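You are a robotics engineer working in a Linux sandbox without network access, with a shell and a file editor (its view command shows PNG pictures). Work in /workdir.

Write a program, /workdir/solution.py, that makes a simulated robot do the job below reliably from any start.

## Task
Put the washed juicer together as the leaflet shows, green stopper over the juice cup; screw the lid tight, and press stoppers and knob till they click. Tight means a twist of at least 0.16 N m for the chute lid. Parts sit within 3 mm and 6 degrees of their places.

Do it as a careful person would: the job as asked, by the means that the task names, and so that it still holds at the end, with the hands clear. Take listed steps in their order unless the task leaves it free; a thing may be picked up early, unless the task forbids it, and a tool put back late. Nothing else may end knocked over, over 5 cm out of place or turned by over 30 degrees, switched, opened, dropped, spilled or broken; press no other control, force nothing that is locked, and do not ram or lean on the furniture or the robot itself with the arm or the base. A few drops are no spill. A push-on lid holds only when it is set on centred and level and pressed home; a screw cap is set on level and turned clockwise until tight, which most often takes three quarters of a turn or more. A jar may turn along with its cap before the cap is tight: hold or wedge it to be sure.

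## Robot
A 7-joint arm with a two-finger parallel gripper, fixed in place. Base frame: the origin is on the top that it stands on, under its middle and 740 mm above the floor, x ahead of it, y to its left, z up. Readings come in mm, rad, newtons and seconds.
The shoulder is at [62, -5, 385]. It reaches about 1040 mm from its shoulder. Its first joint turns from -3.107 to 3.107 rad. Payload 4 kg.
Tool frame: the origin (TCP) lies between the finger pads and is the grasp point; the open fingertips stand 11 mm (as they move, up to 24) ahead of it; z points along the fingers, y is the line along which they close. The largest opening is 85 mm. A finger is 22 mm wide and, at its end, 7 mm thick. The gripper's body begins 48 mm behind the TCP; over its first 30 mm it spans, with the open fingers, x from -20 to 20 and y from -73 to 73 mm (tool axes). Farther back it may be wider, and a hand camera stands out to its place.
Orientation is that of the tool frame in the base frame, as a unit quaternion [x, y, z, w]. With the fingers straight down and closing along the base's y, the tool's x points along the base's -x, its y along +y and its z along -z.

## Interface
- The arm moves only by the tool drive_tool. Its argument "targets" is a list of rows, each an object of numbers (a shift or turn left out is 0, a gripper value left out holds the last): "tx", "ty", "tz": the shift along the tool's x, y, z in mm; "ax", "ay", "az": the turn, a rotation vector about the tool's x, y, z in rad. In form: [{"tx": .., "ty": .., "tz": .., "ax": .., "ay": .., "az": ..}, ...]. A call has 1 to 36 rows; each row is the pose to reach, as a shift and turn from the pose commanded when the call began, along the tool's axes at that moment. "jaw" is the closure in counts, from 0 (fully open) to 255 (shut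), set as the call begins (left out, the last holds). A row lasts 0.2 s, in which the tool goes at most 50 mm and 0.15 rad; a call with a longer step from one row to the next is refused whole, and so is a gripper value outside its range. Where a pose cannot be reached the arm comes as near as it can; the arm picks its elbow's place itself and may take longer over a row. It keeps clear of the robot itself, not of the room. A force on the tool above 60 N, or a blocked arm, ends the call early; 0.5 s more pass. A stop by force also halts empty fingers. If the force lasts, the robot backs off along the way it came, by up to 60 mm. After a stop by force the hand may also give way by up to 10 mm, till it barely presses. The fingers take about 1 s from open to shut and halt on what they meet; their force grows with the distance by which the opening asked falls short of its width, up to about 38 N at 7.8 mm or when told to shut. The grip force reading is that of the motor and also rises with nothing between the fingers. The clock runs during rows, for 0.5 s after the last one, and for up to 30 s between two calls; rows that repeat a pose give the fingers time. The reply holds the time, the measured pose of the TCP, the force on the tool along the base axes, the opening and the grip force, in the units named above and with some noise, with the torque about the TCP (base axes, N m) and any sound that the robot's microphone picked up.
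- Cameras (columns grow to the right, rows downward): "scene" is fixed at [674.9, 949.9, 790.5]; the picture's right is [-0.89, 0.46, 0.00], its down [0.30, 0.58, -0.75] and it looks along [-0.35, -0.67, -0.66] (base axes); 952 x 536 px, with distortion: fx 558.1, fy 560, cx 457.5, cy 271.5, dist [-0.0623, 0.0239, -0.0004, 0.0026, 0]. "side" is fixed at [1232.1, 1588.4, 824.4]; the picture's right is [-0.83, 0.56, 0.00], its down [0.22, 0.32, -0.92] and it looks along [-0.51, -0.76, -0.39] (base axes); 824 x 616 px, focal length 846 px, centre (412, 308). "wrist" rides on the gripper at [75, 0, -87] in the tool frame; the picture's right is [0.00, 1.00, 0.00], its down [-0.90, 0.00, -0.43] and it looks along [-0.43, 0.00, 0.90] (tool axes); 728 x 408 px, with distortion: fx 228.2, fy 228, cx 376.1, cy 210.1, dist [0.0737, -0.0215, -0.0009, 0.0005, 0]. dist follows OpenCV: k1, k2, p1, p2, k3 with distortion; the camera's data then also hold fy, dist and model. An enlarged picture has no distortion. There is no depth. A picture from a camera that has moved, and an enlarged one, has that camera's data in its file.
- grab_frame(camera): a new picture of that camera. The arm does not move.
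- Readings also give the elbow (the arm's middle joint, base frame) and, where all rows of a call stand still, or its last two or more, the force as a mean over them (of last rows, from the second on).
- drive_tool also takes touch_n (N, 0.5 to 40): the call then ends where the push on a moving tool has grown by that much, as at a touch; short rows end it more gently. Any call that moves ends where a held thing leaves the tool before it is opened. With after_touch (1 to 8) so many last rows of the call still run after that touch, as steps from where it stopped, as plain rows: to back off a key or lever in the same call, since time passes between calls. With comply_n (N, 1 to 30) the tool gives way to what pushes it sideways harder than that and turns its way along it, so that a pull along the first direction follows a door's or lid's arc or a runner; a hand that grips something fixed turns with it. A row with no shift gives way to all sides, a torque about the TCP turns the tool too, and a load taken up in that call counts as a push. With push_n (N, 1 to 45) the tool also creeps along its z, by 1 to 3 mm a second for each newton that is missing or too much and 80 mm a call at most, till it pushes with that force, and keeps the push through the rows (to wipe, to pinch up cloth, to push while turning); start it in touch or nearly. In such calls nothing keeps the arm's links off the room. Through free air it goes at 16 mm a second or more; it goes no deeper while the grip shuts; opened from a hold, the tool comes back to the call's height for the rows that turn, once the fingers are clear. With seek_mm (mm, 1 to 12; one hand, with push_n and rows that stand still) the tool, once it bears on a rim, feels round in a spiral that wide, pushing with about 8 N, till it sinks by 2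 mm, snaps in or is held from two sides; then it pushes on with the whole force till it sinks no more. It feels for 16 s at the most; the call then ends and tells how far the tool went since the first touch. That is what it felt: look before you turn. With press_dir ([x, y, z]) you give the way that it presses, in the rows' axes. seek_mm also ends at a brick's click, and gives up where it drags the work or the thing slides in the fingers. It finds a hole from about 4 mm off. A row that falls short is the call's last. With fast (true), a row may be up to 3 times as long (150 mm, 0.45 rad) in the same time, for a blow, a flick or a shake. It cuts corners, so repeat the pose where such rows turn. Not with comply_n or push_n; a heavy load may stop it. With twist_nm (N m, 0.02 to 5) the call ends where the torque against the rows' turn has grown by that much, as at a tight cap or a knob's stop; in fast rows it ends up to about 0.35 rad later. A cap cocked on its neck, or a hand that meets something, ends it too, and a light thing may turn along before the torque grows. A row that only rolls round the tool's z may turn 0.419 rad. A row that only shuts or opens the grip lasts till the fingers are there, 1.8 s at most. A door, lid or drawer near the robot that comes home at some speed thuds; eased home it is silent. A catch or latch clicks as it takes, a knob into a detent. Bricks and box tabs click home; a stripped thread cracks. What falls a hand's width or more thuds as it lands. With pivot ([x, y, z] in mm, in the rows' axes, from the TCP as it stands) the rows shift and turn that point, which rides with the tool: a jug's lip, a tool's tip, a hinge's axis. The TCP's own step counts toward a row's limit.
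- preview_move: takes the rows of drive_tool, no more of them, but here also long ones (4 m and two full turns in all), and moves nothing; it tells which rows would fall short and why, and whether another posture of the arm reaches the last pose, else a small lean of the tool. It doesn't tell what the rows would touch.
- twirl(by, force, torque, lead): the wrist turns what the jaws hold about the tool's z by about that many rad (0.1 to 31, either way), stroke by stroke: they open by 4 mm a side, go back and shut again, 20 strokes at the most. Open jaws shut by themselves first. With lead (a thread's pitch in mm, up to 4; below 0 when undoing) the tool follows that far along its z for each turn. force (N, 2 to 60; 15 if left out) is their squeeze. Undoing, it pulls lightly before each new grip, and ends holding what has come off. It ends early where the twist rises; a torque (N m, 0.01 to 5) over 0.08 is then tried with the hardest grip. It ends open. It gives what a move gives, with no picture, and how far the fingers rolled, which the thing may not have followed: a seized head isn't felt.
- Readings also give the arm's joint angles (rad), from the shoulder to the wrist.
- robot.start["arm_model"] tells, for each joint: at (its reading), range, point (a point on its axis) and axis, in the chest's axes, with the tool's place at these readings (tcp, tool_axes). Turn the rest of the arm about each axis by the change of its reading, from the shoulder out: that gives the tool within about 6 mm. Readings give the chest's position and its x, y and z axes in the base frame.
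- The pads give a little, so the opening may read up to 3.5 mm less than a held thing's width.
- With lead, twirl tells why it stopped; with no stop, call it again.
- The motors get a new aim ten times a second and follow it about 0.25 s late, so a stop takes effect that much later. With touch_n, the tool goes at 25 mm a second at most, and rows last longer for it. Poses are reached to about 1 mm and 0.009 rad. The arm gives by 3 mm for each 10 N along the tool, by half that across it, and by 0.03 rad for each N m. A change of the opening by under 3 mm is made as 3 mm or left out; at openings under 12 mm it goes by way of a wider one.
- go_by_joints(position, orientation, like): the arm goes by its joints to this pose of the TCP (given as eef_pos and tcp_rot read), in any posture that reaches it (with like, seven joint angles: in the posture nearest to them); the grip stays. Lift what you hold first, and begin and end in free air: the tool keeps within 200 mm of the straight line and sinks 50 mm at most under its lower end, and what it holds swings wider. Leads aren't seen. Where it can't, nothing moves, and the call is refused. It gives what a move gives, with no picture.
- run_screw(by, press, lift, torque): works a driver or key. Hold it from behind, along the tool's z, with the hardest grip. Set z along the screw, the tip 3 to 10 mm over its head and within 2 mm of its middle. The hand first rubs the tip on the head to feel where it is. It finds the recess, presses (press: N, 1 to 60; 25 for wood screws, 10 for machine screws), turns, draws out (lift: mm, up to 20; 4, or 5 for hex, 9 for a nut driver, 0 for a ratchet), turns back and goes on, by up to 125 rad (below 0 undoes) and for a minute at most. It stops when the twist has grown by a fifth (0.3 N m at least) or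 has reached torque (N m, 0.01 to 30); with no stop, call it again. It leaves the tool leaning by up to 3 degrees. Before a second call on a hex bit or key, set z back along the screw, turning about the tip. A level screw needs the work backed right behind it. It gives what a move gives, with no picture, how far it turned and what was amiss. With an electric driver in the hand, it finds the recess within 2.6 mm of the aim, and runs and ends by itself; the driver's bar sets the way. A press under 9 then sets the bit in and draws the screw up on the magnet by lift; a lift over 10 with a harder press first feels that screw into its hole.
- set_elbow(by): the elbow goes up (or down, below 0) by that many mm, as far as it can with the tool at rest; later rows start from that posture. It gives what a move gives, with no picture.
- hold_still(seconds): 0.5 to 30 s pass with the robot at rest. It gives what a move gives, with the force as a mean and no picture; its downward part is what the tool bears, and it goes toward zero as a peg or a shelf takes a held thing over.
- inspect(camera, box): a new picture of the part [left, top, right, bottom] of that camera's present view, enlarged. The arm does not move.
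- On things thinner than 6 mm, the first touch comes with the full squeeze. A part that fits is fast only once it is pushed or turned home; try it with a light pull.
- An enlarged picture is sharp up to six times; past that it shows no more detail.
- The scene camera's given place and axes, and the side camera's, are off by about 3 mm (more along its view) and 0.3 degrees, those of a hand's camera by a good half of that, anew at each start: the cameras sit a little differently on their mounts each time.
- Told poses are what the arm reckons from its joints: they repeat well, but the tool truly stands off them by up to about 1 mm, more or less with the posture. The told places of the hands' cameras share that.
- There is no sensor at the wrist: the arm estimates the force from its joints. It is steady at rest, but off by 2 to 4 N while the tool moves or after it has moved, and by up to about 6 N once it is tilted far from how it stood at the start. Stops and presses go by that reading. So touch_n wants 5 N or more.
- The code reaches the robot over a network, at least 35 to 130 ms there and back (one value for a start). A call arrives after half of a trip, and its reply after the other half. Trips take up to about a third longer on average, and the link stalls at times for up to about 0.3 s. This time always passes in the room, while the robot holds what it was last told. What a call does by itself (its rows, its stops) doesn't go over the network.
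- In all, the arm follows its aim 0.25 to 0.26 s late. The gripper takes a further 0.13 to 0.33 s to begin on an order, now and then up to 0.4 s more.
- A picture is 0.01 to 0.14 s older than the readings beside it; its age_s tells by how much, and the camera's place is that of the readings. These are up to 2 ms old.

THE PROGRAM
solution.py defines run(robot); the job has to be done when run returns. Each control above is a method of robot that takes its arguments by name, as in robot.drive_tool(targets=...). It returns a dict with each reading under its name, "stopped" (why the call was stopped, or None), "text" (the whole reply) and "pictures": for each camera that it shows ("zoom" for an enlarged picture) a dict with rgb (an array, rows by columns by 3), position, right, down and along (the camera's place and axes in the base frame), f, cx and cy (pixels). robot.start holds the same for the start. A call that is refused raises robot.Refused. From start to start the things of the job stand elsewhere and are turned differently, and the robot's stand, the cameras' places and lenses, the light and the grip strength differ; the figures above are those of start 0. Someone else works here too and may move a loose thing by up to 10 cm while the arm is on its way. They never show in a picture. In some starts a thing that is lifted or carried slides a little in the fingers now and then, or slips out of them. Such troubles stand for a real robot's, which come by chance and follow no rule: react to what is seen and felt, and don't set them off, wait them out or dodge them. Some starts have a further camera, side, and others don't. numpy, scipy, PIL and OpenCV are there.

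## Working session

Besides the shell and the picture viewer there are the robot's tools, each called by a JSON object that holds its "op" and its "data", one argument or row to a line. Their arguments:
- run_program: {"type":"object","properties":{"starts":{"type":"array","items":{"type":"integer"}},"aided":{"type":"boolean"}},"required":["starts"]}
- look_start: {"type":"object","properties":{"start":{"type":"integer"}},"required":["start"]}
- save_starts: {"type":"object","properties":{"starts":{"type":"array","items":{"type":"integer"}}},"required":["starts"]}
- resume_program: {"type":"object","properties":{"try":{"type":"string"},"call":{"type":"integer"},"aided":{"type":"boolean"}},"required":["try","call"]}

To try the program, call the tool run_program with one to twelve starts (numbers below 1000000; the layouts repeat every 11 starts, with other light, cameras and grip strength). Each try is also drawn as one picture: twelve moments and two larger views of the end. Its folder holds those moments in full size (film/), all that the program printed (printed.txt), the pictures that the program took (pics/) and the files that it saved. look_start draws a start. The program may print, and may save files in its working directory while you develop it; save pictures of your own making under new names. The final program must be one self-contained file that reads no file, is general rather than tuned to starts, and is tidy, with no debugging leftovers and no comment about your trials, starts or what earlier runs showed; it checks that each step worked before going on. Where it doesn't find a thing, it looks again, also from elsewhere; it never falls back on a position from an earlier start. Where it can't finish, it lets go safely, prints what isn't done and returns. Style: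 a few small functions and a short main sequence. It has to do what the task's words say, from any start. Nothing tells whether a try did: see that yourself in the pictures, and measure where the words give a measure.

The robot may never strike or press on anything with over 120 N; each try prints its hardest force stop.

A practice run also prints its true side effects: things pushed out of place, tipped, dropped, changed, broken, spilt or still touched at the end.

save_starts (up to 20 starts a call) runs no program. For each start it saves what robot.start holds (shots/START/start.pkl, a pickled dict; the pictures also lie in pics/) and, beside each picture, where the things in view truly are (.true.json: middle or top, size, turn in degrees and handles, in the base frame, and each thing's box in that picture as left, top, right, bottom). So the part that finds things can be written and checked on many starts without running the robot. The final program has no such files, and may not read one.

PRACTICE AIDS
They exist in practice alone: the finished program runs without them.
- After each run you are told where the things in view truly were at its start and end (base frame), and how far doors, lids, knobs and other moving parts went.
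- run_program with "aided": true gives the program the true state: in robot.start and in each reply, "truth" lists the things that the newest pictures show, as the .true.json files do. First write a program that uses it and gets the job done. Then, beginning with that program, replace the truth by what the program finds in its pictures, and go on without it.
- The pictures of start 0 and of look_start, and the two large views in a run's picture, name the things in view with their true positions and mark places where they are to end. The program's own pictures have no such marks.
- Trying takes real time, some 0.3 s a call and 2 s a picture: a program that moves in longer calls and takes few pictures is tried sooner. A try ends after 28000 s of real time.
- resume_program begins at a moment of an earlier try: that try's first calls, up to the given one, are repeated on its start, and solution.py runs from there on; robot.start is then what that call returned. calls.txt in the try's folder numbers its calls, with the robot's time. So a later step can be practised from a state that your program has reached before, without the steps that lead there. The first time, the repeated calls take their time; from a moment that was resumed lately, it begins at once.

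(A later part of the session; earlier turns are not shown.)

```bash
cd /workdir; cat src/60_fit.py
```

```text
# ---------------------------------------------------------------- fitting shapes to pictures

MOUNT_SLACK = np.array([0.003, 0.003, 0.003, 2, 2, 3])  # how far the hand's camera may be turned and shifted on its mount
SURE = 0.55  # an agreement that leaves no doubt


def edge_offsets(view, pixels, normals, reach):
    """How far along its normal the likeliest edge lies from each pixel, and how clear it is (0 to 1)."""
    steps = np.arange(-np.ceil(2.5 * reach) - 2, np.ceil(2.5 * reach) + 3)
    profiles = sample(view.smooth, pixels[:, None] + steps[:, None] * normals[:, None])
    slopes = length(profiles[:, 2:] - profiles[:, :-2]) / 2
    before, here, after = slopes[:, :-2], slopes[:, 1:-1], slopes[:, 2:]
    clarity = np.where((here > before) & (here >= after), here ** 2 / (here ** 2 + 12), 0)
    best = np.arange(len(pixels)), np.argmax(clarity * np.sqrt(here) * np.exp(-0.5 * (steps[2:-2] / reach) ** 2), 1)
    between = 0.5 * (before - after)[best] / np.minimum((before - 2 * here + after)[best], -1e-6)
    return steps[2:-2][best[1]] + np.clip(between, -0.5, 0.5), clarity[best]


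def edge_equations(view, thing, others, pivot, reach):
    """Weighted equations for the turn and shift of a thing about a pivot, and of the camera, that bring its edges onto the picture's."""
    points, normals, weights = view.outline(thing, others)
    points = carry(thing.frame, points)
    pixels, scale = view.project(points), view.scale(thing.middle)
    reach = max(reach * scale, 1.0)
    offsets, clarity = edge_offsets(view, pixels, normals, reach)
    weights = np.sqrt(view.holds(pixels, 2 + reach) * weights * clarity / (1 + (2 * offsets / reach) ** 2)) / (1.5 + 0.7 * scale)
    seen = carry(inverse(view.camera), points)
    pull = view.f / seen[:, 2:] * np.c_[normals, -np.sum(normals * seen[:, :2], 1) / seen[:, 2]]
    own_pull = pull @ (inverse(view.camera) @ pivot)[:3, :3]
    return np.c_[np.cross(carry(inverse(pivot), points), own_pull), own_pull, -np.cross(seen, pull), -pull, offsets] * weights[:, None]


def refine(thing, views, others, slack, reach=3.0, pad_views=()):
    """The thing with its edges drawn onto those of the pictures. Given pictures of the finger pads, the camera's mount is fitted too.

    Slack tells how far the thing may turn about and shift along the base's axes; reach, how far off its edges may be."""
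    slack, change, pivot = np.r_[slack, MOUNT_SLACK * bool(pad_views)], np.zeros(12), shift(thing.middle)
    arm, first = views[0].arm, inverse(pivot) @ thing.frame
    error, views = arm.camera_error, showing(views, thing) or views[:1]
    for step in np.geomspace(reach, 0.5, 9):
        equations = [edge_equations(view, thing, others, pivot @ pose(change[:3], change[3:6]), step) for view in views]
        equations += [edge_equations(view, Thing(PADS, view.tool), [], pivot, step) * (np.arange(13) >= 6) for view in pad_views]
        equations = np.vstack(equations)
        rates = equations[:, :12] * slack
        change += slack * np.linalg.solve(rates.T @ rates + np.eye(12), rates.T @ equations[:, 12] - change / (slack + 1e-12))
        thing, arm.camera_error = Thing(thing.shape, pivot @ pose(change[:3], change[3:6]) @ first), error @ pose(change[6:9], change[9:])
    return thing


def showing(views, thing):
    return [view for view in views if view.holds(view.project(thing.middle), -0.5 * thing.shape.size * view.scale(thing.middle))]


def tally(view, thing, others, tolerance, offsets, free=None):
    """For each shift of a thing: how much of its edges a picture shows, how much it could show, and the same for its colours."""
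    most = 2000 if len(offsets) == 1 else 60
    points, normals, weights = view.outline(thing, others)
    skip = len(points) // most + 1
    x, y, held = view.project_shifted(carry(thing.frame, points[::skip]), offsets, free)
    direction = np.float32(np.round(np.arctan2(normals[::skip, 1], normals[::skip, 0]) / np.pi * 8) % 8)
    misses = lookup(view.edge_distances, x, y + direction * len(view.rgb)) / np.float32(1 + tolerance * view.scale(thing.middle))
    edges = [(held * np.maximum(0, 1 - misses ** 2)) @ weights[::skip] * skip, held @ weights[::skip] * skip]
    points, colours = thing.shape.patches(carry(inverse(thing.frame), place_of(view.camera)))
    skip = 3 * len(points) // most + 1
    points, colours = carry(thing.frame, points[::skip]), colours[::skip]
    x, y, held = view.project_shifted(points, offsets, free)
    weights = skip * view.shows(points, others) * [1 + 5 * np.hypot(*COLOURS[colour][0][:2]) for colour in colours]
    return np.array(edges + [(held * likeness(lookup(view.tones, x, y), colours)) @ weights, held @ weights])


def rating(tallies):
    """A mark from 0 to 1 for the edges and colours that are borne out; little evidence counts against them."""
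    return tallies[0] / (tallies[1] + 10) * np.sqrt(tallies[2] / (tallies[3] + 3))


def agreement(thing, views, others, tolerance=1.5, offsets=np.zeros((1, 3))):
    """How well the pictures bear out a thing when it is shifted by each offset."""
    return rating(sum((tally(view, thing, others, tolerance, offsets) for view in showing(views, thing)), np.zeros((4, len(offsets)))))


def peaks(heat, places, radius, count):
    heat = (heat * (heat == ndimage.maximum_filter(heat, int(radius / 2) + 3))).ravel()
    best = np.argsort(-heat)[:count]
    return places.reshape(-1, 3)[best[heat[best] > 0.5 * heat.max()]]


def upright_spots(shape, views, others, places, vacant):
    """The places where the pictures look most like the shape standing."""
    tallies = np.zeros((4, *vacant.shape))
    for view in views:
        inside, below = vacant & view.holds(view.project(places + shape.middle), 0), np.r_[place_of(view.camera)[:2], MAT_TOP]
        tallies[:, inside] += tally(view, Thing(shape.core, shift(below)), [], 3, places[inside] - below, view.unexplained(others))
    return peaks(rating(tallies), places, shape.radius, 5)


def coloured_spots(shape, views, others, places, vacant):
    """The places where the pictures show the shape's colour, and edges that cross, which nothing else explains."""
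    heat, cover = np.zeros((2, *vacant.shape))
    for view in views:
        free, pixels = view.unexplained(others), view.project(places + Z * min(shape.height / 2, shape.radius))
        window = (int(2 * shape.size * view.f / view.camera[2, 3]) + 1,) * 2
        edges = [cv2.blur(free * (part == 0), window) for part in np.split(view.edge_distances, 8)]
        crossing = np.sqrt(np.maximum(np.max(np.minimum(edges[:4], edges[4:]), 0), 0))
        heat += view.holds(pixels) * sample(crossing * cv2.blur(free * likeness(view.tones, [shape.colour]), window), pixels)
        cover += view.holds(pixels)
    return peaks(ndimage.gaussian_filter(heat / (cover + 0.5), shape.size / 12) * vacant, places, shape.size, 4)


def turned(core, shape, views):
    """A shape on its core, turned so that the details on its sides match the pictures best, and the same the other way round."""
    frames = core.frame @ about(Z, full_turn(150))
    best = max(frames, key=lambda frame: sum(agreement(Thing(detail, frame), views, [core], 4)[0] for detail in shape.details))
    return [Thing(shape, best), Thing(shape, best @ about(Z, np.pi))]


def lying(shape, views, table, spot):
    """The leaning and lying poses near a spot that match the pictures best, roughly."""
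    step, levels = 2 + shape.radius / 20, table.levels(spot, shape.size + 15)
    span = step * np.arange(-np.ceil(4 + shape.size / 12), np.ceil(4 + shape.size / 12) + 1)
    offsets = np.transpose(combinations(span, span, levels - levels[0]))
    azimuth, tilt = combinations(full_turn(24), [0.3, 0.6, 0.9, 1.2, np.pi / 2, 1.85, 2.1])
    found = []
    for turn in [*(about(Z, azimuth) @ about(Y, tilt)), about(Y, np.pi)]:
        frame = shift(np.r_[(spot - carry(turn, shape.middle))[:2], levels[0] - carry(turn, shape.corners)[:, 2].min()]) @ turn
        scores = agreement(Thing(shape, frame), views, [], step, offsets)
        found.append((scores.max(), Thing(shape, shift(offsets[np.argmax(scores)]) @ frame)))
    return [thing for _, thing in sorted(found, key=lambda entry: -entry[0])[:6]]


def settle(thing, views, others, reach=3.0):
    """A loose thing refined; one that stands stays level on its ground."""
    if axis_of(thing.frame)[2] > 0.9999:
        return refine(thing, views, others, (0, 0, 0.1, 5, 5, 0), reach=reach)
    thing = refine(thing, views, others, (0.2, 0.2, 0.2, 5, 5, 2), reach=reach)
    return Thing(thing.shape, thing.frame @ about(Z, np.arctan2(-thing.frame[2, 1], -thing.frame[2, 0]) * thing.shape.round))


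def overlap(thing, other):
    depth = -np.min(other.shape.distance(carry(inverse(other.frame) @ thing.frame, thing.shape.skin[0])))
    return depth > 2 or length(thing.middle - other.middle) < 0.8 * other.shape.radius


def best_of(guesses, views, others):
    things = [settle(thing, views, others) for thing in guesses]
    scored = [(agreement(thing, views, others)[0], thing) for thing in things if not any(overlap(thing, other) for other in others)]
    return max(scored + [(0, None)], key=lambda entry: entry[0])


def search(name, views, table):
    """How well a thing matches the pictures at best, and in which pose."""
    shape, others = SHAPES[name], table.others(name)
    ground = table.vacant_ground(others)
    best = best_of([Thing(shape.core, shift(spot)) for spot in upright_spots(shape, views, others, *ground)], views, others)
    if not shape.round:
        return best_of(turned(best[1], shape, views) if best[1] else [], views, others)
    for spot in coloured_spots(shape, views, others, *ground) if best[0] < SURE else ():
        score, thing = best_of(lying(shape, views, table, spot), views, others)
        best = (score, thing) if score > 1.1 * best[0] else best
        if best[0] > SURE:
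            break
    return best
```

```bash
cd /workdir; cat src/70_look.py
```

```text
# ---------------------------------------------------------------- looking

FOUND = 0.38


def ball(thing, spare):
    """Points round a thing that a picture of it should hold."""
    return (thing.corners[::5, None] + spare * np.vstack([np.eye(3), -np.eye(3)])).reshape(-1, 3)


def survey(arm, table, stations):
    """Overlapping pictures across the mat, taken at these places along it."""
    views, (along, across, _) = [], table.mat[:3, :3].T
    stations = sorted(stations, reverse=bool(carry(inverse(table.mat), place_of(arm.tool))[0] > np.mean(stations)))
    for index, x in enumerate(stations):
        travel(arm, table, viewpoint(arm, table, carry(table.mat, np.array([x, -10, 30])), 480, Z + across * 0.2 * (-1) ** index, across))
        views.append(arm.picture(carry(table.mat, np.transpose(combinations([x], [-table.half[1] - 70, table.half[1] + 60], [0, 80])))))
    return views


def whole_length(table, count):
    return np.linspace(-1, 1, count) * (table.half[0] + 60)


def balance_colours(arm, table, views):
    x, y, z = combinations(*(np.linspace(-half, half, 40) for half in table.half), [MAT_TOP])
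    pixels = [view.project(carry(table.mat, np.c_[x, y, z])) for view in views]
    arm.gains = MAT_COLOUR / np.percentile(np.vstack([sample(view.rgb, at)[view.holds(at)] for view, at in zip(views, pixels)]), 60, 0)


def trace_mat(table, views):
    """Fits the mat's sides to where its blue ends in close pictures."""
    equations, steps = [], np.arange(-30, 30) + 0.5
    for outward in (X, -X, Y, -Y):
        reach, side = abs(outward[:2]) @ table.half, np.cross(Z, outward)
        along = np.linspace(-1, 1, 60) * (abs(side[:2]) @ table.half)
        points = carry(table.mat, Z * MAT_TOP + along[:, None, None] * side + (reach + steps[:, None]) * outward)
        for view in views:
            pixels = view.project(points)
            blue = sample(view.tones, pixels) @ [-1, 1, 0] > 0.07
            good = view.holds(pixels).all(1) & blue[:, 0] & (np.diff(blue).sum(1) == 1)
            if carry(inverse(table.mat), place_of(view.camera)) @ outward < reach:
                equations += [(*outward[:2], -at, *abs(outward[:2]), count - 30) for at, count in zip(along[good], blue[good].sum(1))]
    equations = np.vstack([equations, 0.1 * np.eye(5, 6)])
    change = least_squares(lambda change: equations[:, :5] @ change - equations[:, 5], np.zeros(5), loss="soft_l1", f_scale=0.5).x
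    table.mat, table.half = table.mat @ pose(Z * change[2], (*change[:2], 0)), table.half + change[3:]


def calibrate(arm, table, views):
    """Finds how the hand's camera sits on its mount, from the finger pads and from the motor base with the hand turned several ways."""
    base, pad_views = table.things["base"], []
    along, across, _ = base.frame[:3, :3].T
    for side, wide in ((along / 2, across), (0, along), (-along / 2, across), (-across / 2, along)):
        travel(arm, table, viewpoint(arm, table, base.middle, 330, Z + side, wide))
        views = views + [arm.picture(base.corners)]
        pad_views.append(arm.picture(carry(arm.tool, 1.2 * np.vstack(PADS.ends))))
    table.things["base"] = refine(settle(base, views, []), views, [], (0, 0, 0.1, 5, 5, 0), 4, pad_views)


def locate(table, names, views):
    """Puts those of the named things on the table that the pictures show, and returns the rest."""
    for name in names:
        score, thing = search(name, views, table)
        if score > FOUND:
            table.things[name] = thing
    return [name for name in names if name not in table.things]


def look_for(arm, table, names, rounds):
    """Searches round by round of pictures until the named things are found."""
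    views = []
    for stations in rounds:
        if names and len(stations):
            views += survey(arm, table, stations)
            names = locate(table, names, views)


def look_again(arm, table, names):
    """Searches for things that are not where they were, near their old places first."""
    old = [carry(inverse(table.mat), table.things.pop(name).middle)[0] for name in names]
    stations = whole_length(table, 11)
    near = np.min(abs(stations[:, None] - old), 1) < 210
    look_for(arm, table, [name for name in SHAPES if name in names], [stations[near], stations[~near], whole_length(table, 8)])


def first_sight(arm):
    """The mat as the fixed camera shows it, if need be with the arm out of the way."""
    mat = find_mat(View(arm.robot.start["pictures"]["scene"]))
    if mat is None:
        arm.stand_clear()
        mat = find_mat(View(arm.robot.grab_frame(camera="scene")["pictures"]["scene"]))
    if mat is None:
        raise Trouble("I can't see the mat")
    return Table(*mat)


def look_over_table(arm):
    """Finds the mat, the motor base and all the parts."""
    table = first_sight(arm)
    views = survey(arm, table, whole_length(table, 10))
    balance_colours(arm, table, views)
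    look_for(arm, table, locate(table, ["base"], views), [whole_length(table, 13)])
    if "base" not in table.things:
        raise Trouble("I can't find the motor base")
    calibrate(arm, table, views)
    trace_mat(table, views)
    look_for(arm, table, locate(table, list(SHAPES)[1:], views), [whole_length(table, 13)])
    return table


def close_views(arm, table, name):
    """Pictures of a standing thing from two sides, or of a lying one from one side and from both ends."""
    thing = table.things[name]
    lies = abs(axis_of(thing.frame)[2]) < 0.7
    along = unit((axis_of(thing.frame) if lies else np.cross(Z, thing.middle - SHOULDER)) * [1, 1, 0])
    along *= np.sign(along @ (place_of(arm.tool) - thing.middle)) or 1
    across = np.cross(Z, along) * (np.sign(np.cross(Z, along) @ (SHOULDER - thing.middle)) or 1)
    views = []
    for side in (along, across, -along) if lies else (along, -along):
        travel(arm, table, viewpoint(arm, table, thing.middle, 215 + thing.shape.size, Z + 0.6 * side, name=name))
        views.append(arm.picture(ball(thing, 15)))
    return views


def missing(thing, view, others):
    """Whether a picture should show a thing and does not."""
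    tallies = tally(view, thing, others, 2.5, np.zeros((1, 3)))[:, 0]
    whole = thing.shape.edges(carry(inverse(thing.frame), place_of(view.camera)))[2].sum()
    return tallies[1] > 0.4 * whole and rating(tallies) < 0.22


def study(arm, table, name):
    """Measures a loose part from close by and returns the pictures. One that lies nowhere about may have fallen into its place."""
    if name not in table.things:
        look_for(arm, table, [name], [whole_length(table, 11), whole_length(table, 8)])
    table.things.setdefault(name, Thing(SHAPES[name], goal_of(table, name)))
    views, others = close_views(arm, table, name), table.others(name)
    thing = measure(table, name, views)
    if abs(axis_of(thing.frame) @ axis_of(table.things[name].frame)) < 0.8:
        table.things[name] = thing
        views = close_views(arm, table, name)
        thing = measure(table, name, views)
    log('study', name, agreement(thing, views, others), thing.middle, axis_of(thing.frame))  #dev
    if agreement(thing, views, others)[0] < 0.3 or any(missing(thing, view, others) for view in views):
        look_again(arm, table, [name])
        raise Trouble("it is not where I last saw it")
    table.things[name] = table.grounded(thing)
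    return views


def measure(table, name, views):
    """A part's pose in close pictures. Where the match is doubtful, every other way that it could lie there is tried."""
    others = table.others(name)
    thing = polish(rivals(table.things[name], table), views, others)
    if agreement(thing, views, others)[0] < SURE and thing.shape.round and not near_goal(table, name):
        thing = polish([thing] + lying(thing.shape, views, table, thing.middle), views, others)
    return polish(rivals(thing, table), views, others)


def rivals(thing, table):
    """The thing and the poses that it is easily mistaken for."""
    shape, middle, axis = thing.shape, thing.middle, axis_of(thing.frame)
    hinge = unit(np.cross(Z, axis + 1e-6 * X))
    swung = lambda angle: shift(middle) @ about(hinge, angle) @ shift(-middle) @ thing.frame
    frames = [thing.frame, swung(np.pi), *(swung(angle) for angle in ((0.02,) if axis[2] > 0.9999 else (-0.25, 0.25)))]
    frames += [shift((*middle[:2], level)) for level in table.levels(middle, 10) if shape.round and 0.8 < abs(axis[2]) < 0.9999]
    return [Thing(shape, frame) for frame in frames]


def polish(guesses, views, others):
    """Of the poses near these guesses the one that matches close pictures best. Standing counts as likelier than lying."""
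    def mark(thing):
        upward = thing.frame[2, 2]
        return agreement(thing, views, others, 0.7)[0] * (1.1 if upward > 0.9999 else 0.9 if upward < -0.9 else 1)

    starts = [Thing(thing.shape, thing.frame @ shift(Z * along)) for thing in (nudged(guess, views, others) for guess in guesses)
              for along in ((0, -2.5, 2.5) if abs(thing.frame[2, 2]) < 0.7 else (0,))]
    return max((settle(start, views, others, 2) for start in starts), key=mark)


def nudged(thing, views, others, axes=(X, Y), span=6.4):
    """The thing shifted along two axes to where it matches the pictures best."""
    steps = np.arange(-span, span + 0.1, 0.8 if span < 7 else 1)
    offsets = np.transpose(combinations(steps, steps)) @ axes
    scores = agreement(thing, views, others, 1, offsets) - 0.003 * length(offsets)
    return Thing(thing.shape, shift(offsets[np.argmax(scores)]) @ thing.frame)
```

```bash
cd /workdir; cat src/10_geometry.py src/20_shapes.py
```

```text
"""Puts the slow juicer together in the order of its leaflet. Lengths are in mm, angles in rad."""
import re
from contextlib import suppress
from dataclasses import dataclass
from functools import cache, cached_property, reduce
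from itertools import accumulate, pairwise

import cv2
import numpy as np
from scipy import ndimage
from scipy.optimize import least_squares
from scipy.spatial.transform import Rotation

# ---------------------------------------------------------------- poses (4 x 4 matrices, single or stacked)

X, Y, Z = np.eye(3)


class Trouble(Exception):
    """A step did not work out."""


def pose(turn=(0, 0, 0), at=(0, 0, 0)):
    """The pose with this rotation vector and place."""
    turn, at = np.broadcast_arrays(np.asarray(turn, float), np.asarray(at, float))
    result = np.zeros(turn.shape[:-1] + (4, 4))
    result[..., :3, :3] = Rotation.from_rotvec(turn.reshape(-1, 3).copy()).as_matrix().reshape(turn.shape + (3,))
    result[..., :3, 3], result[..., 3, 3] = at, 1
    return result


def about(axis, angle):
    x, y, z = axis
    cross, angle = np.array([[0, -z, y, 0], [z, 0, -x, 0], [-y, x, 0, 0], [0, 0, 0, 0]]), np.asarray(angle)[..., None, None]
    return np.eye(4) + np.sin(angle) * cross + (1 - np.cos(angle)) * (cross @ cross)


def shift(offset):
    result = np.tile(np.eye(4), np.shape(offset)[:-1] + (1, 1))
    result[..., :3, 3] = offset
    return result


def place_of(frame):
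    return frame[..., :3, 3]


def axis_of(frame):
    return frame[..., :3, 2]


def turn_of(frame):
    return Rotation.from_matrix(frame[..., :3, :3]).as_rotvec()


def carry(frame, points):
    """Points given in a frame, in the axes that the frame is given in."""
    return points @ np.swapaxes(frame[..., :3, :3], -1, -2) + (frame[..., None, :3, 3] if frame.ndim > 2 else frame[:3, 3])


def length(vectors):
    return np.sqrt(np.einsum("...i,...i", vectors, vectors))


def unit(vectors):
    return vectors / np.maximum(length(vectors), 1e-9)[..., None]


def angle_between(a, b):
    return np.arccos(np.clip(np.sum(a * b, -1), -1, 1))


def combinations(*values):
    return [grid.ravel() for grid in np.meshgrid(*values, indexing="ij")]


def full_turn(count):
    return np.arange(count) * 2 * np.pi / count


def box_distance(points, low, high):
    outside = np.maximum(np.subtract(low, points), np.subtract(points, high))
    return length(np.maximum(outside, 0)) + np.minimum(reduce(np.maximum, np.moveaxis(outside, -1, 0)), 0)


inverse = np.linalg.inv


# ---------------------------------------------------------------- shapes

class Lathe:
    """A solid of revolution. Its outline runs out along the bottom and up the outside, as (radius, height) corners.

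    A word among the corners names the colour of the faces from there on."""

    def __init__(self, *outline, at=(0, 0)):
        corners, self.colours, colour = [], [], None
        for entry in outline:
            if isinstance(entry, str):
                colour = entry
            else:
                self.colours += [colour] if corners else []
                corners.append(entry)
        self.colours.append(colour)
        self.start = np.array(corners, float)
        self.step = np.roll(self.start, -1, 0) - self.start
        self.normal = unit(self.step[:, ::-1] * [1, -1])
        self.at = np.array([*at, 0.0])
        self.radius, self.top = self.start.max(0)
        self.corners = self.points(np.repeat(self.start, 24, 0), np.tile(full_turn(24), len(self.start)))

    @cached_property
    def depth_map(self):
        """Signed distance to the surface over radius and height, in half millimetres, with 80 mm around it."""
        filled = np.zeros((int(2 * self.top) + 321, int(2 * self.radius) + 161), np.uint8)
        cv2.fillPoly(filled, [np.round((self.start + [0, 80]) * 2).astype(np.int32)], 1)
        return (ndimage.distance_transform_edt(1 - filled) - ndimage.distance_transform_edt(filled)) / 2

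    def distance(self, points):
        x, y, z = np.moveaxis(points - self.at, -1, 0)
        rows, columns = self.depth_map.shape
        return self.depth_map[np.clip(2 * z + 160.5, 0, rows - 1).astype(int), np.minimum(2 * np.hypot(x, y) + 0.5, columns - 1).astype(int)]

    def points(self, outline, angles):
        """The points at these places of the outline and these angles round the axis."""
        return np.c_[outline[:, 0] * np.cos(angles), outline[:, 0] * np.sin(angles), outline[:, 1]] + self.at

    def hides(self, points, eye):
        """Which points the solid hides from an eye."""
        origin, ray = points - self.at, unit(eye - points)
        rise = np.where(abs(self.step[:, 1]) < 0.01, 0.01, self.step[:, 1])
        slope = self.step[:, 0] / rise
        reach, growth = self.start[:, 0] + slope * (origin[:, 2:] - self.start[:, 1]), slope * ray[:, 2:]
        a = np.sum(ray[:, :2] ** 2, 1)[:, None] - growth ** 2 + 1e-12
        b = np.sum(ray[:, :2] * origin[:, :2], 1)[:, None] - reach * growth
        square = b ** 2 - a * (np.sum(origin[:, :2] ** 2, 1)[:, None] - reach ** 2)
        root = np.sqrt(np.maximum(square, 0))
        runs = np.stack([root - b, -root - b]) / a
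        share = (origin[:, 2:] + runs * ray[:, 2:] - self.start[:, 1]) / rise
        return np.any((square > 0) & (runs > 0.5) & (share >= 0) & (share <= 1), (0, 2))

    def rims(self, eye, spacing):
        """Points, tangents and weights along the circles at the corners. Mere creases count less than outlines."""
        counts = np.where(self.start[:, 0] > 0, np.ceil(2 * np.pi * self.start[:, 0] / spacing), 0).astype(int)
        corner = np.repeat(np.arange(len(counts)), counts)
        angles = np.concatenate([full_turn(count) for count in counts if count])
        points = self.points(self.start[corner], angles)
        faces_eye = [np.sum((self.points(self.normal[face], angles) - self.at) * (eye - points), 1) > 0 for face in (corner - 1, corner)]
        painted = np.array(self.colours) != np.roll(self.colours, 1)
        bend = 1 - np.sum(self.normal * np.roll(self.normal, 1, 0), 1)
        weights = np.where((faces_eye[0] != faces_eye[1]) | painted[corner], 1.0, 0.4 * np.minimum(bend[corner], 1))
        front = faces_eye[0] | faces_eye[1]
        return points[front], np.c_[-np.sin(angles), np.cos(angles), 0 * angles][front], weights[front]

    def limbs(self, eye, spacing):
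        """Points, tangents and weights along the lines where the outer faces turn away from an eye."""
        x, y, z = eye - self.at
        cosine = (self.start[:, 0] + self.step[:, 0] / np.maximum(self.step[:, 1], 1e-6) * (z - self.start[:, 1])) / (np.hypot(x, y) + 1e-6)
        counts = np.where((self.step[:, 1] > 2) & (abs(cosine) < 1), np.ceil(length(self.step) / spacing), 0).astype(int)
        face = np.tile(np.repeat(np.arange(len(counts)), counts), 2)
        shares = np.tile(np.concatenate([(np.arange(count) + 0.5) / max(count, 1) for count in counts]), 2)
        angles = np.arctan2(y, x) + np.arccos(cosine[face]) * np.repeat([1, -1], counts.sum())
        points = self.points(self.start[face] + shares[:, None] * self.step[face] + 0.03 * self.normal[face], angles)
        return points, unit(self.points(self.step[face], angles) - self.at), np.ones(len(face))

    def skin(self, spacing):
        """Points spread evenly over the surface, their normals and their colours."""
        areas = 2 * np.pi * (self.start[:, 0] + self.step[:, 0] / 2) * length(self.step)
        edges = np.r_[0, np.cumsum(areas)]
        marks = np.arange(spacing ** 2 / 2, edges[-1], spacing ** 2)
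        face = np.searchsorted(edges, marks) - 1
        angles = np.arange(len(face)) * np.pi * (3 - np.sqrt(5))
        outline = self.start[face] + ((marks - edges[face]) / areas[face])[:, None] * self.step[face]
        return self.points(outline + 0.03 * self.normal[face], angles), self.points(self.normal[face], angles) - self.at, np.array(self.colours)[face]


class Box:
    def __init__(self, low, high):
        self.low, self.high, self.corners = low, high, np.transpose(combinations(*zip(low, high)))

    def distance(self, points):
        return box_distance(points, self.low, self.high)


class Shape:
    """Lathes that stand side by side on one frame; bulk holds further solids that only count as obstacles."""

    def __init__(self, *lathes, bulk=()):
        self.lathes, self.solids = lathes, (*lathes, *bulk)
        self.round = not any(lathe.at.any() for lathe in lathes[1:])
        self.radius, self.height = lathes[0].radius, max(lathe.top for lathe in lathes)
        self.corners = np.vstack([solid.corners for solid in self.solids])
        self.middle = lathes[0].at + Z * self.height / 2
        self.size = length(self.corners - self.middle).max()

    @cached_property
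    def colour(self):
        """The most vivid of its colours."""
        return max(self.lathes[0].colours, key=lambda colour: np.hypot(*COLOURS[colour][0][:2]))

    @cached_property
    def core(self):
        """The part of the shape that is the same all round."""
        return self if self.round else Shape(self.lathes[0])

    @cached_property
    def details(self):
        """Its further lathes, each as a shape of its own."""
        return [Shape(lathe) for lathe in self.lathes[1:]]

    def distance(self, points):
        return np.min([solid.distance(points) for solid in self.solids], 0)

    def hides(self, points, eye):
        return np.any([lathe.hides(points, eye) for lathe in self.lathes], 0)

    def edges(self, eye):
        """The points, tangents and weights of the edges that an eye sees, all in the shape's own frame."""
        pieces = [kind(eye, np.sqrt(self.size) * 0.6) for lathe in self.lathes for kind in (lathe.rims, lathe.limbs)]
        points, tangents, weights = (np.concatenate(column) for column in zip(*pieces))
        seen = ~self.hides(points, eye)
        return points[seen], tangents[seen], weights[seen]

    @cached_property
    def skin(self):
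        return [np.concatenate(column) for column in zip(*(lathe.skin(np.sqrt(self.radius * self.height) / 4) for lathe in self.lathes))]

    def patches(self, eye):
        """The points of the surface that an eye sees well, and their colours."""
        points, normals, colours = self.skin
        facing = np.sum(normals * unit(eye - points), 1) > 0.3
        points, colours = points[facing], colours[facing]
        seen = ~self.hides(points, eye)
        return points[seen], colours[seen]


class Pads:
    """The edges of the wide open finger pads that the hand's camera sees against the background, in the tool's frame."""
    ends = np.array([[(10.4, 43.5, 8.5), (10.4, 48, 8.5)], [(-4, 42.5, 11), (6, 42.5, 11)], [(-10.6, 42.5, 1), (-10.6, 42.5, -20)]])
    ends, middle = np.vstack([ends, ends * [1, -1, 1]]), np.zeros(3)

    def edges(self, eye):
        points = np.linspace(self.ends[:, 0], self.ends[:, 1], 8)
        return np.vstack(points), np.vstack(unit(np.gradient(points, axis=0))), np.full(points.size // 3, 20.0)


def cup_shape(colour):
    return Shape(Lathe(colour, (0, 0), (27, 0), (28, 1), (29.7, 85), (27.7, 85), (26, 3), (0, 3)))


def stopper_shape(colour):
    return Shape(Lathe(colour, (0, 0), (3.5, 0), (5, 1.5), (5, 12.5), (7, 12.5), (9, 14.5), (9, 25), (7, 27), (0, 27)))


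def socket(colour, x):
    return Lathe(colour, (5.1, 22), (9.4, 22), (9.4, 33.8), (6.7, 33.8), (5.1, 32.3), at=(x, 0))


def cup_ring(x):
    return Lathe("grey", (28.8, 8), (32.4, 8), (32.4, 12.2), (30.2, 12.2), (28.8, 10.2), at=(x, 0))


PADS = Pads()
BASE = Shape(Lathe("red", (0, 8), (61, 8), (57.3, 110), "black", (57.1, 115.7), "grey", (57.1, 126.5), (54.7, 126.5), (52.7, 123.5),
                   (52.7, 115.7), "black", (5, 115.7), "metal", (5, 146), (2.8, 152), (0, 152)),
             cup_ring(100), cup_ring(-100),
             Lathe("grey", (10.6, 8), (14, 8), (14, 35.7), (12, 35.7), (10.6, 33.8), at=(-122, 55)),
             Lathe("metal", (0, 8), (4.3, 8), (4.3, 21), (2.9, 23.8), (0, 23.8), at=(122, 55)))
STAND = Shape(Lathe("white", (5.5, 0), (10, 0), (10, 10), (7, 10), (5.5, 8.5)))
KNOB = Shape(Lathe("metal", (0, 15), (4.3, 15), (4.3, 1.5), (5.8, 0), (11.9, 0), (12.8, 1), (12.8, 14), (12.3, 14.5), (11.2, 18.7), (0, 18.9)))
BRUSH = Shape(Lathe("white", (0, 0), (8.5, 0), (10, 1.5), (10, 50), (5, 68), "green", (8, 68), (8, 96), (0, 96)))
SIEVE = Shape(Lathe("metal", (0, 0), (21, 0), (21, 2.5), (25.7, 20), "green", (29.8, 20), (29.8, 30), (23.8, 30), (22.9, 29), (22.9, 20),
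                    "metal", (18.5, 2), (0, 2)))
DRUM = Shape(Lathe("smoke", (12.2, 0), (51.8, 0), (51.8, 55), (48.9, 55), (48.9, 3), (12.2, 3)), socket("green", 81), socket("yellow", -81),
             bulk=[Box((50, -18, 2), (94, 18, 22)), Box((-94, -18, 2), (-50, 18, 22))])
SEAL = Shape(Lathe("orange", (7.3, 0), (10.2, 0), (11.7, 1.5), (11.7, 18.5), (10.2, 20), (7.3, 20), (5.7, 18.4), (5.7, 1.6)))
WIPER = Shape(Lathe("grey", (39.8, 53), (46.4, 53), (46.4, 64.8), (45.1, 66), (41.5, 66), (39.8, 64.3)),
              Lathe("grey", (39.5, 0), (47.5, 0), (47.5, 7.8), (46.2, 9), (41.4, 9), (39.5, 7.2)),
              bulk=[Lathe((40, 9), (47.5, 9), (47.5, 52), (40, 52))])
STRAINER = Shape(Lathe("black", (12.7, 0), (37.5, 0), (37.5, 3), "metal", (38, 4), (38, 70), "black", (38.7, 70), (38.7, 79), (36.3, 79),
                       (34.6, 77), (35.8, 3), (12.7, 3)))
AUGER = Shape(Lathe("brown", (0, 20), (7, 20), (7, 0), (29, 0), (32.7, 4), (28, 21), (9.5, 52), (8.9, 53), (8.9, 70.3), (7, 72), (0, 72)),
              bulk=[Lathe((0, 21), (30, 21), (15, 53.5), (0, 53.5))])
LID = Shape(Lathe("black", (52.3, 0), (55.5, 0), (55.5, 13), "smoke", (54.3, 13), (54.3, 45), (22.3, 45), (22.3, 85), (20, 85), (20, 112),
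                  (17, 112), (17, 42), (52.3, 42)))
HOPPER = Shape(Lathe("red", (20.6, 0), (23.5, 0), (23.5, 17), (47.8, 40), (43.3, 40), (20.6, 18.3)))
PUSHER = Shape(Lathe("black", (0, 0), (13.8, 0), (16, 2.2), (16, 56), (20, 56), (20, 91.5), (17.5, 94), (0, 94)))

SHAPES = {  # large and plain ones first: what has been found can no longer be mistaken for something else
    "base": BASE, "hopper": HOPPER, "lid": LID, "drum": DRUM, "strainer": STRAINER, "pulp cup": cup_shape("black"), "pusher": PUSHER,
    "auger": AUGER, "wiper": WIPER, "sieve": SIEVE, "brush": BRUSH, "seal": SEAL, "green stopper": stopper_shape("green"),
    "yellow stopper": stopper_shape("yellow"), "juice cup": cup_shape("clear"), "stand": STAND, "other stand": STAND, "knob": KNOB}
```

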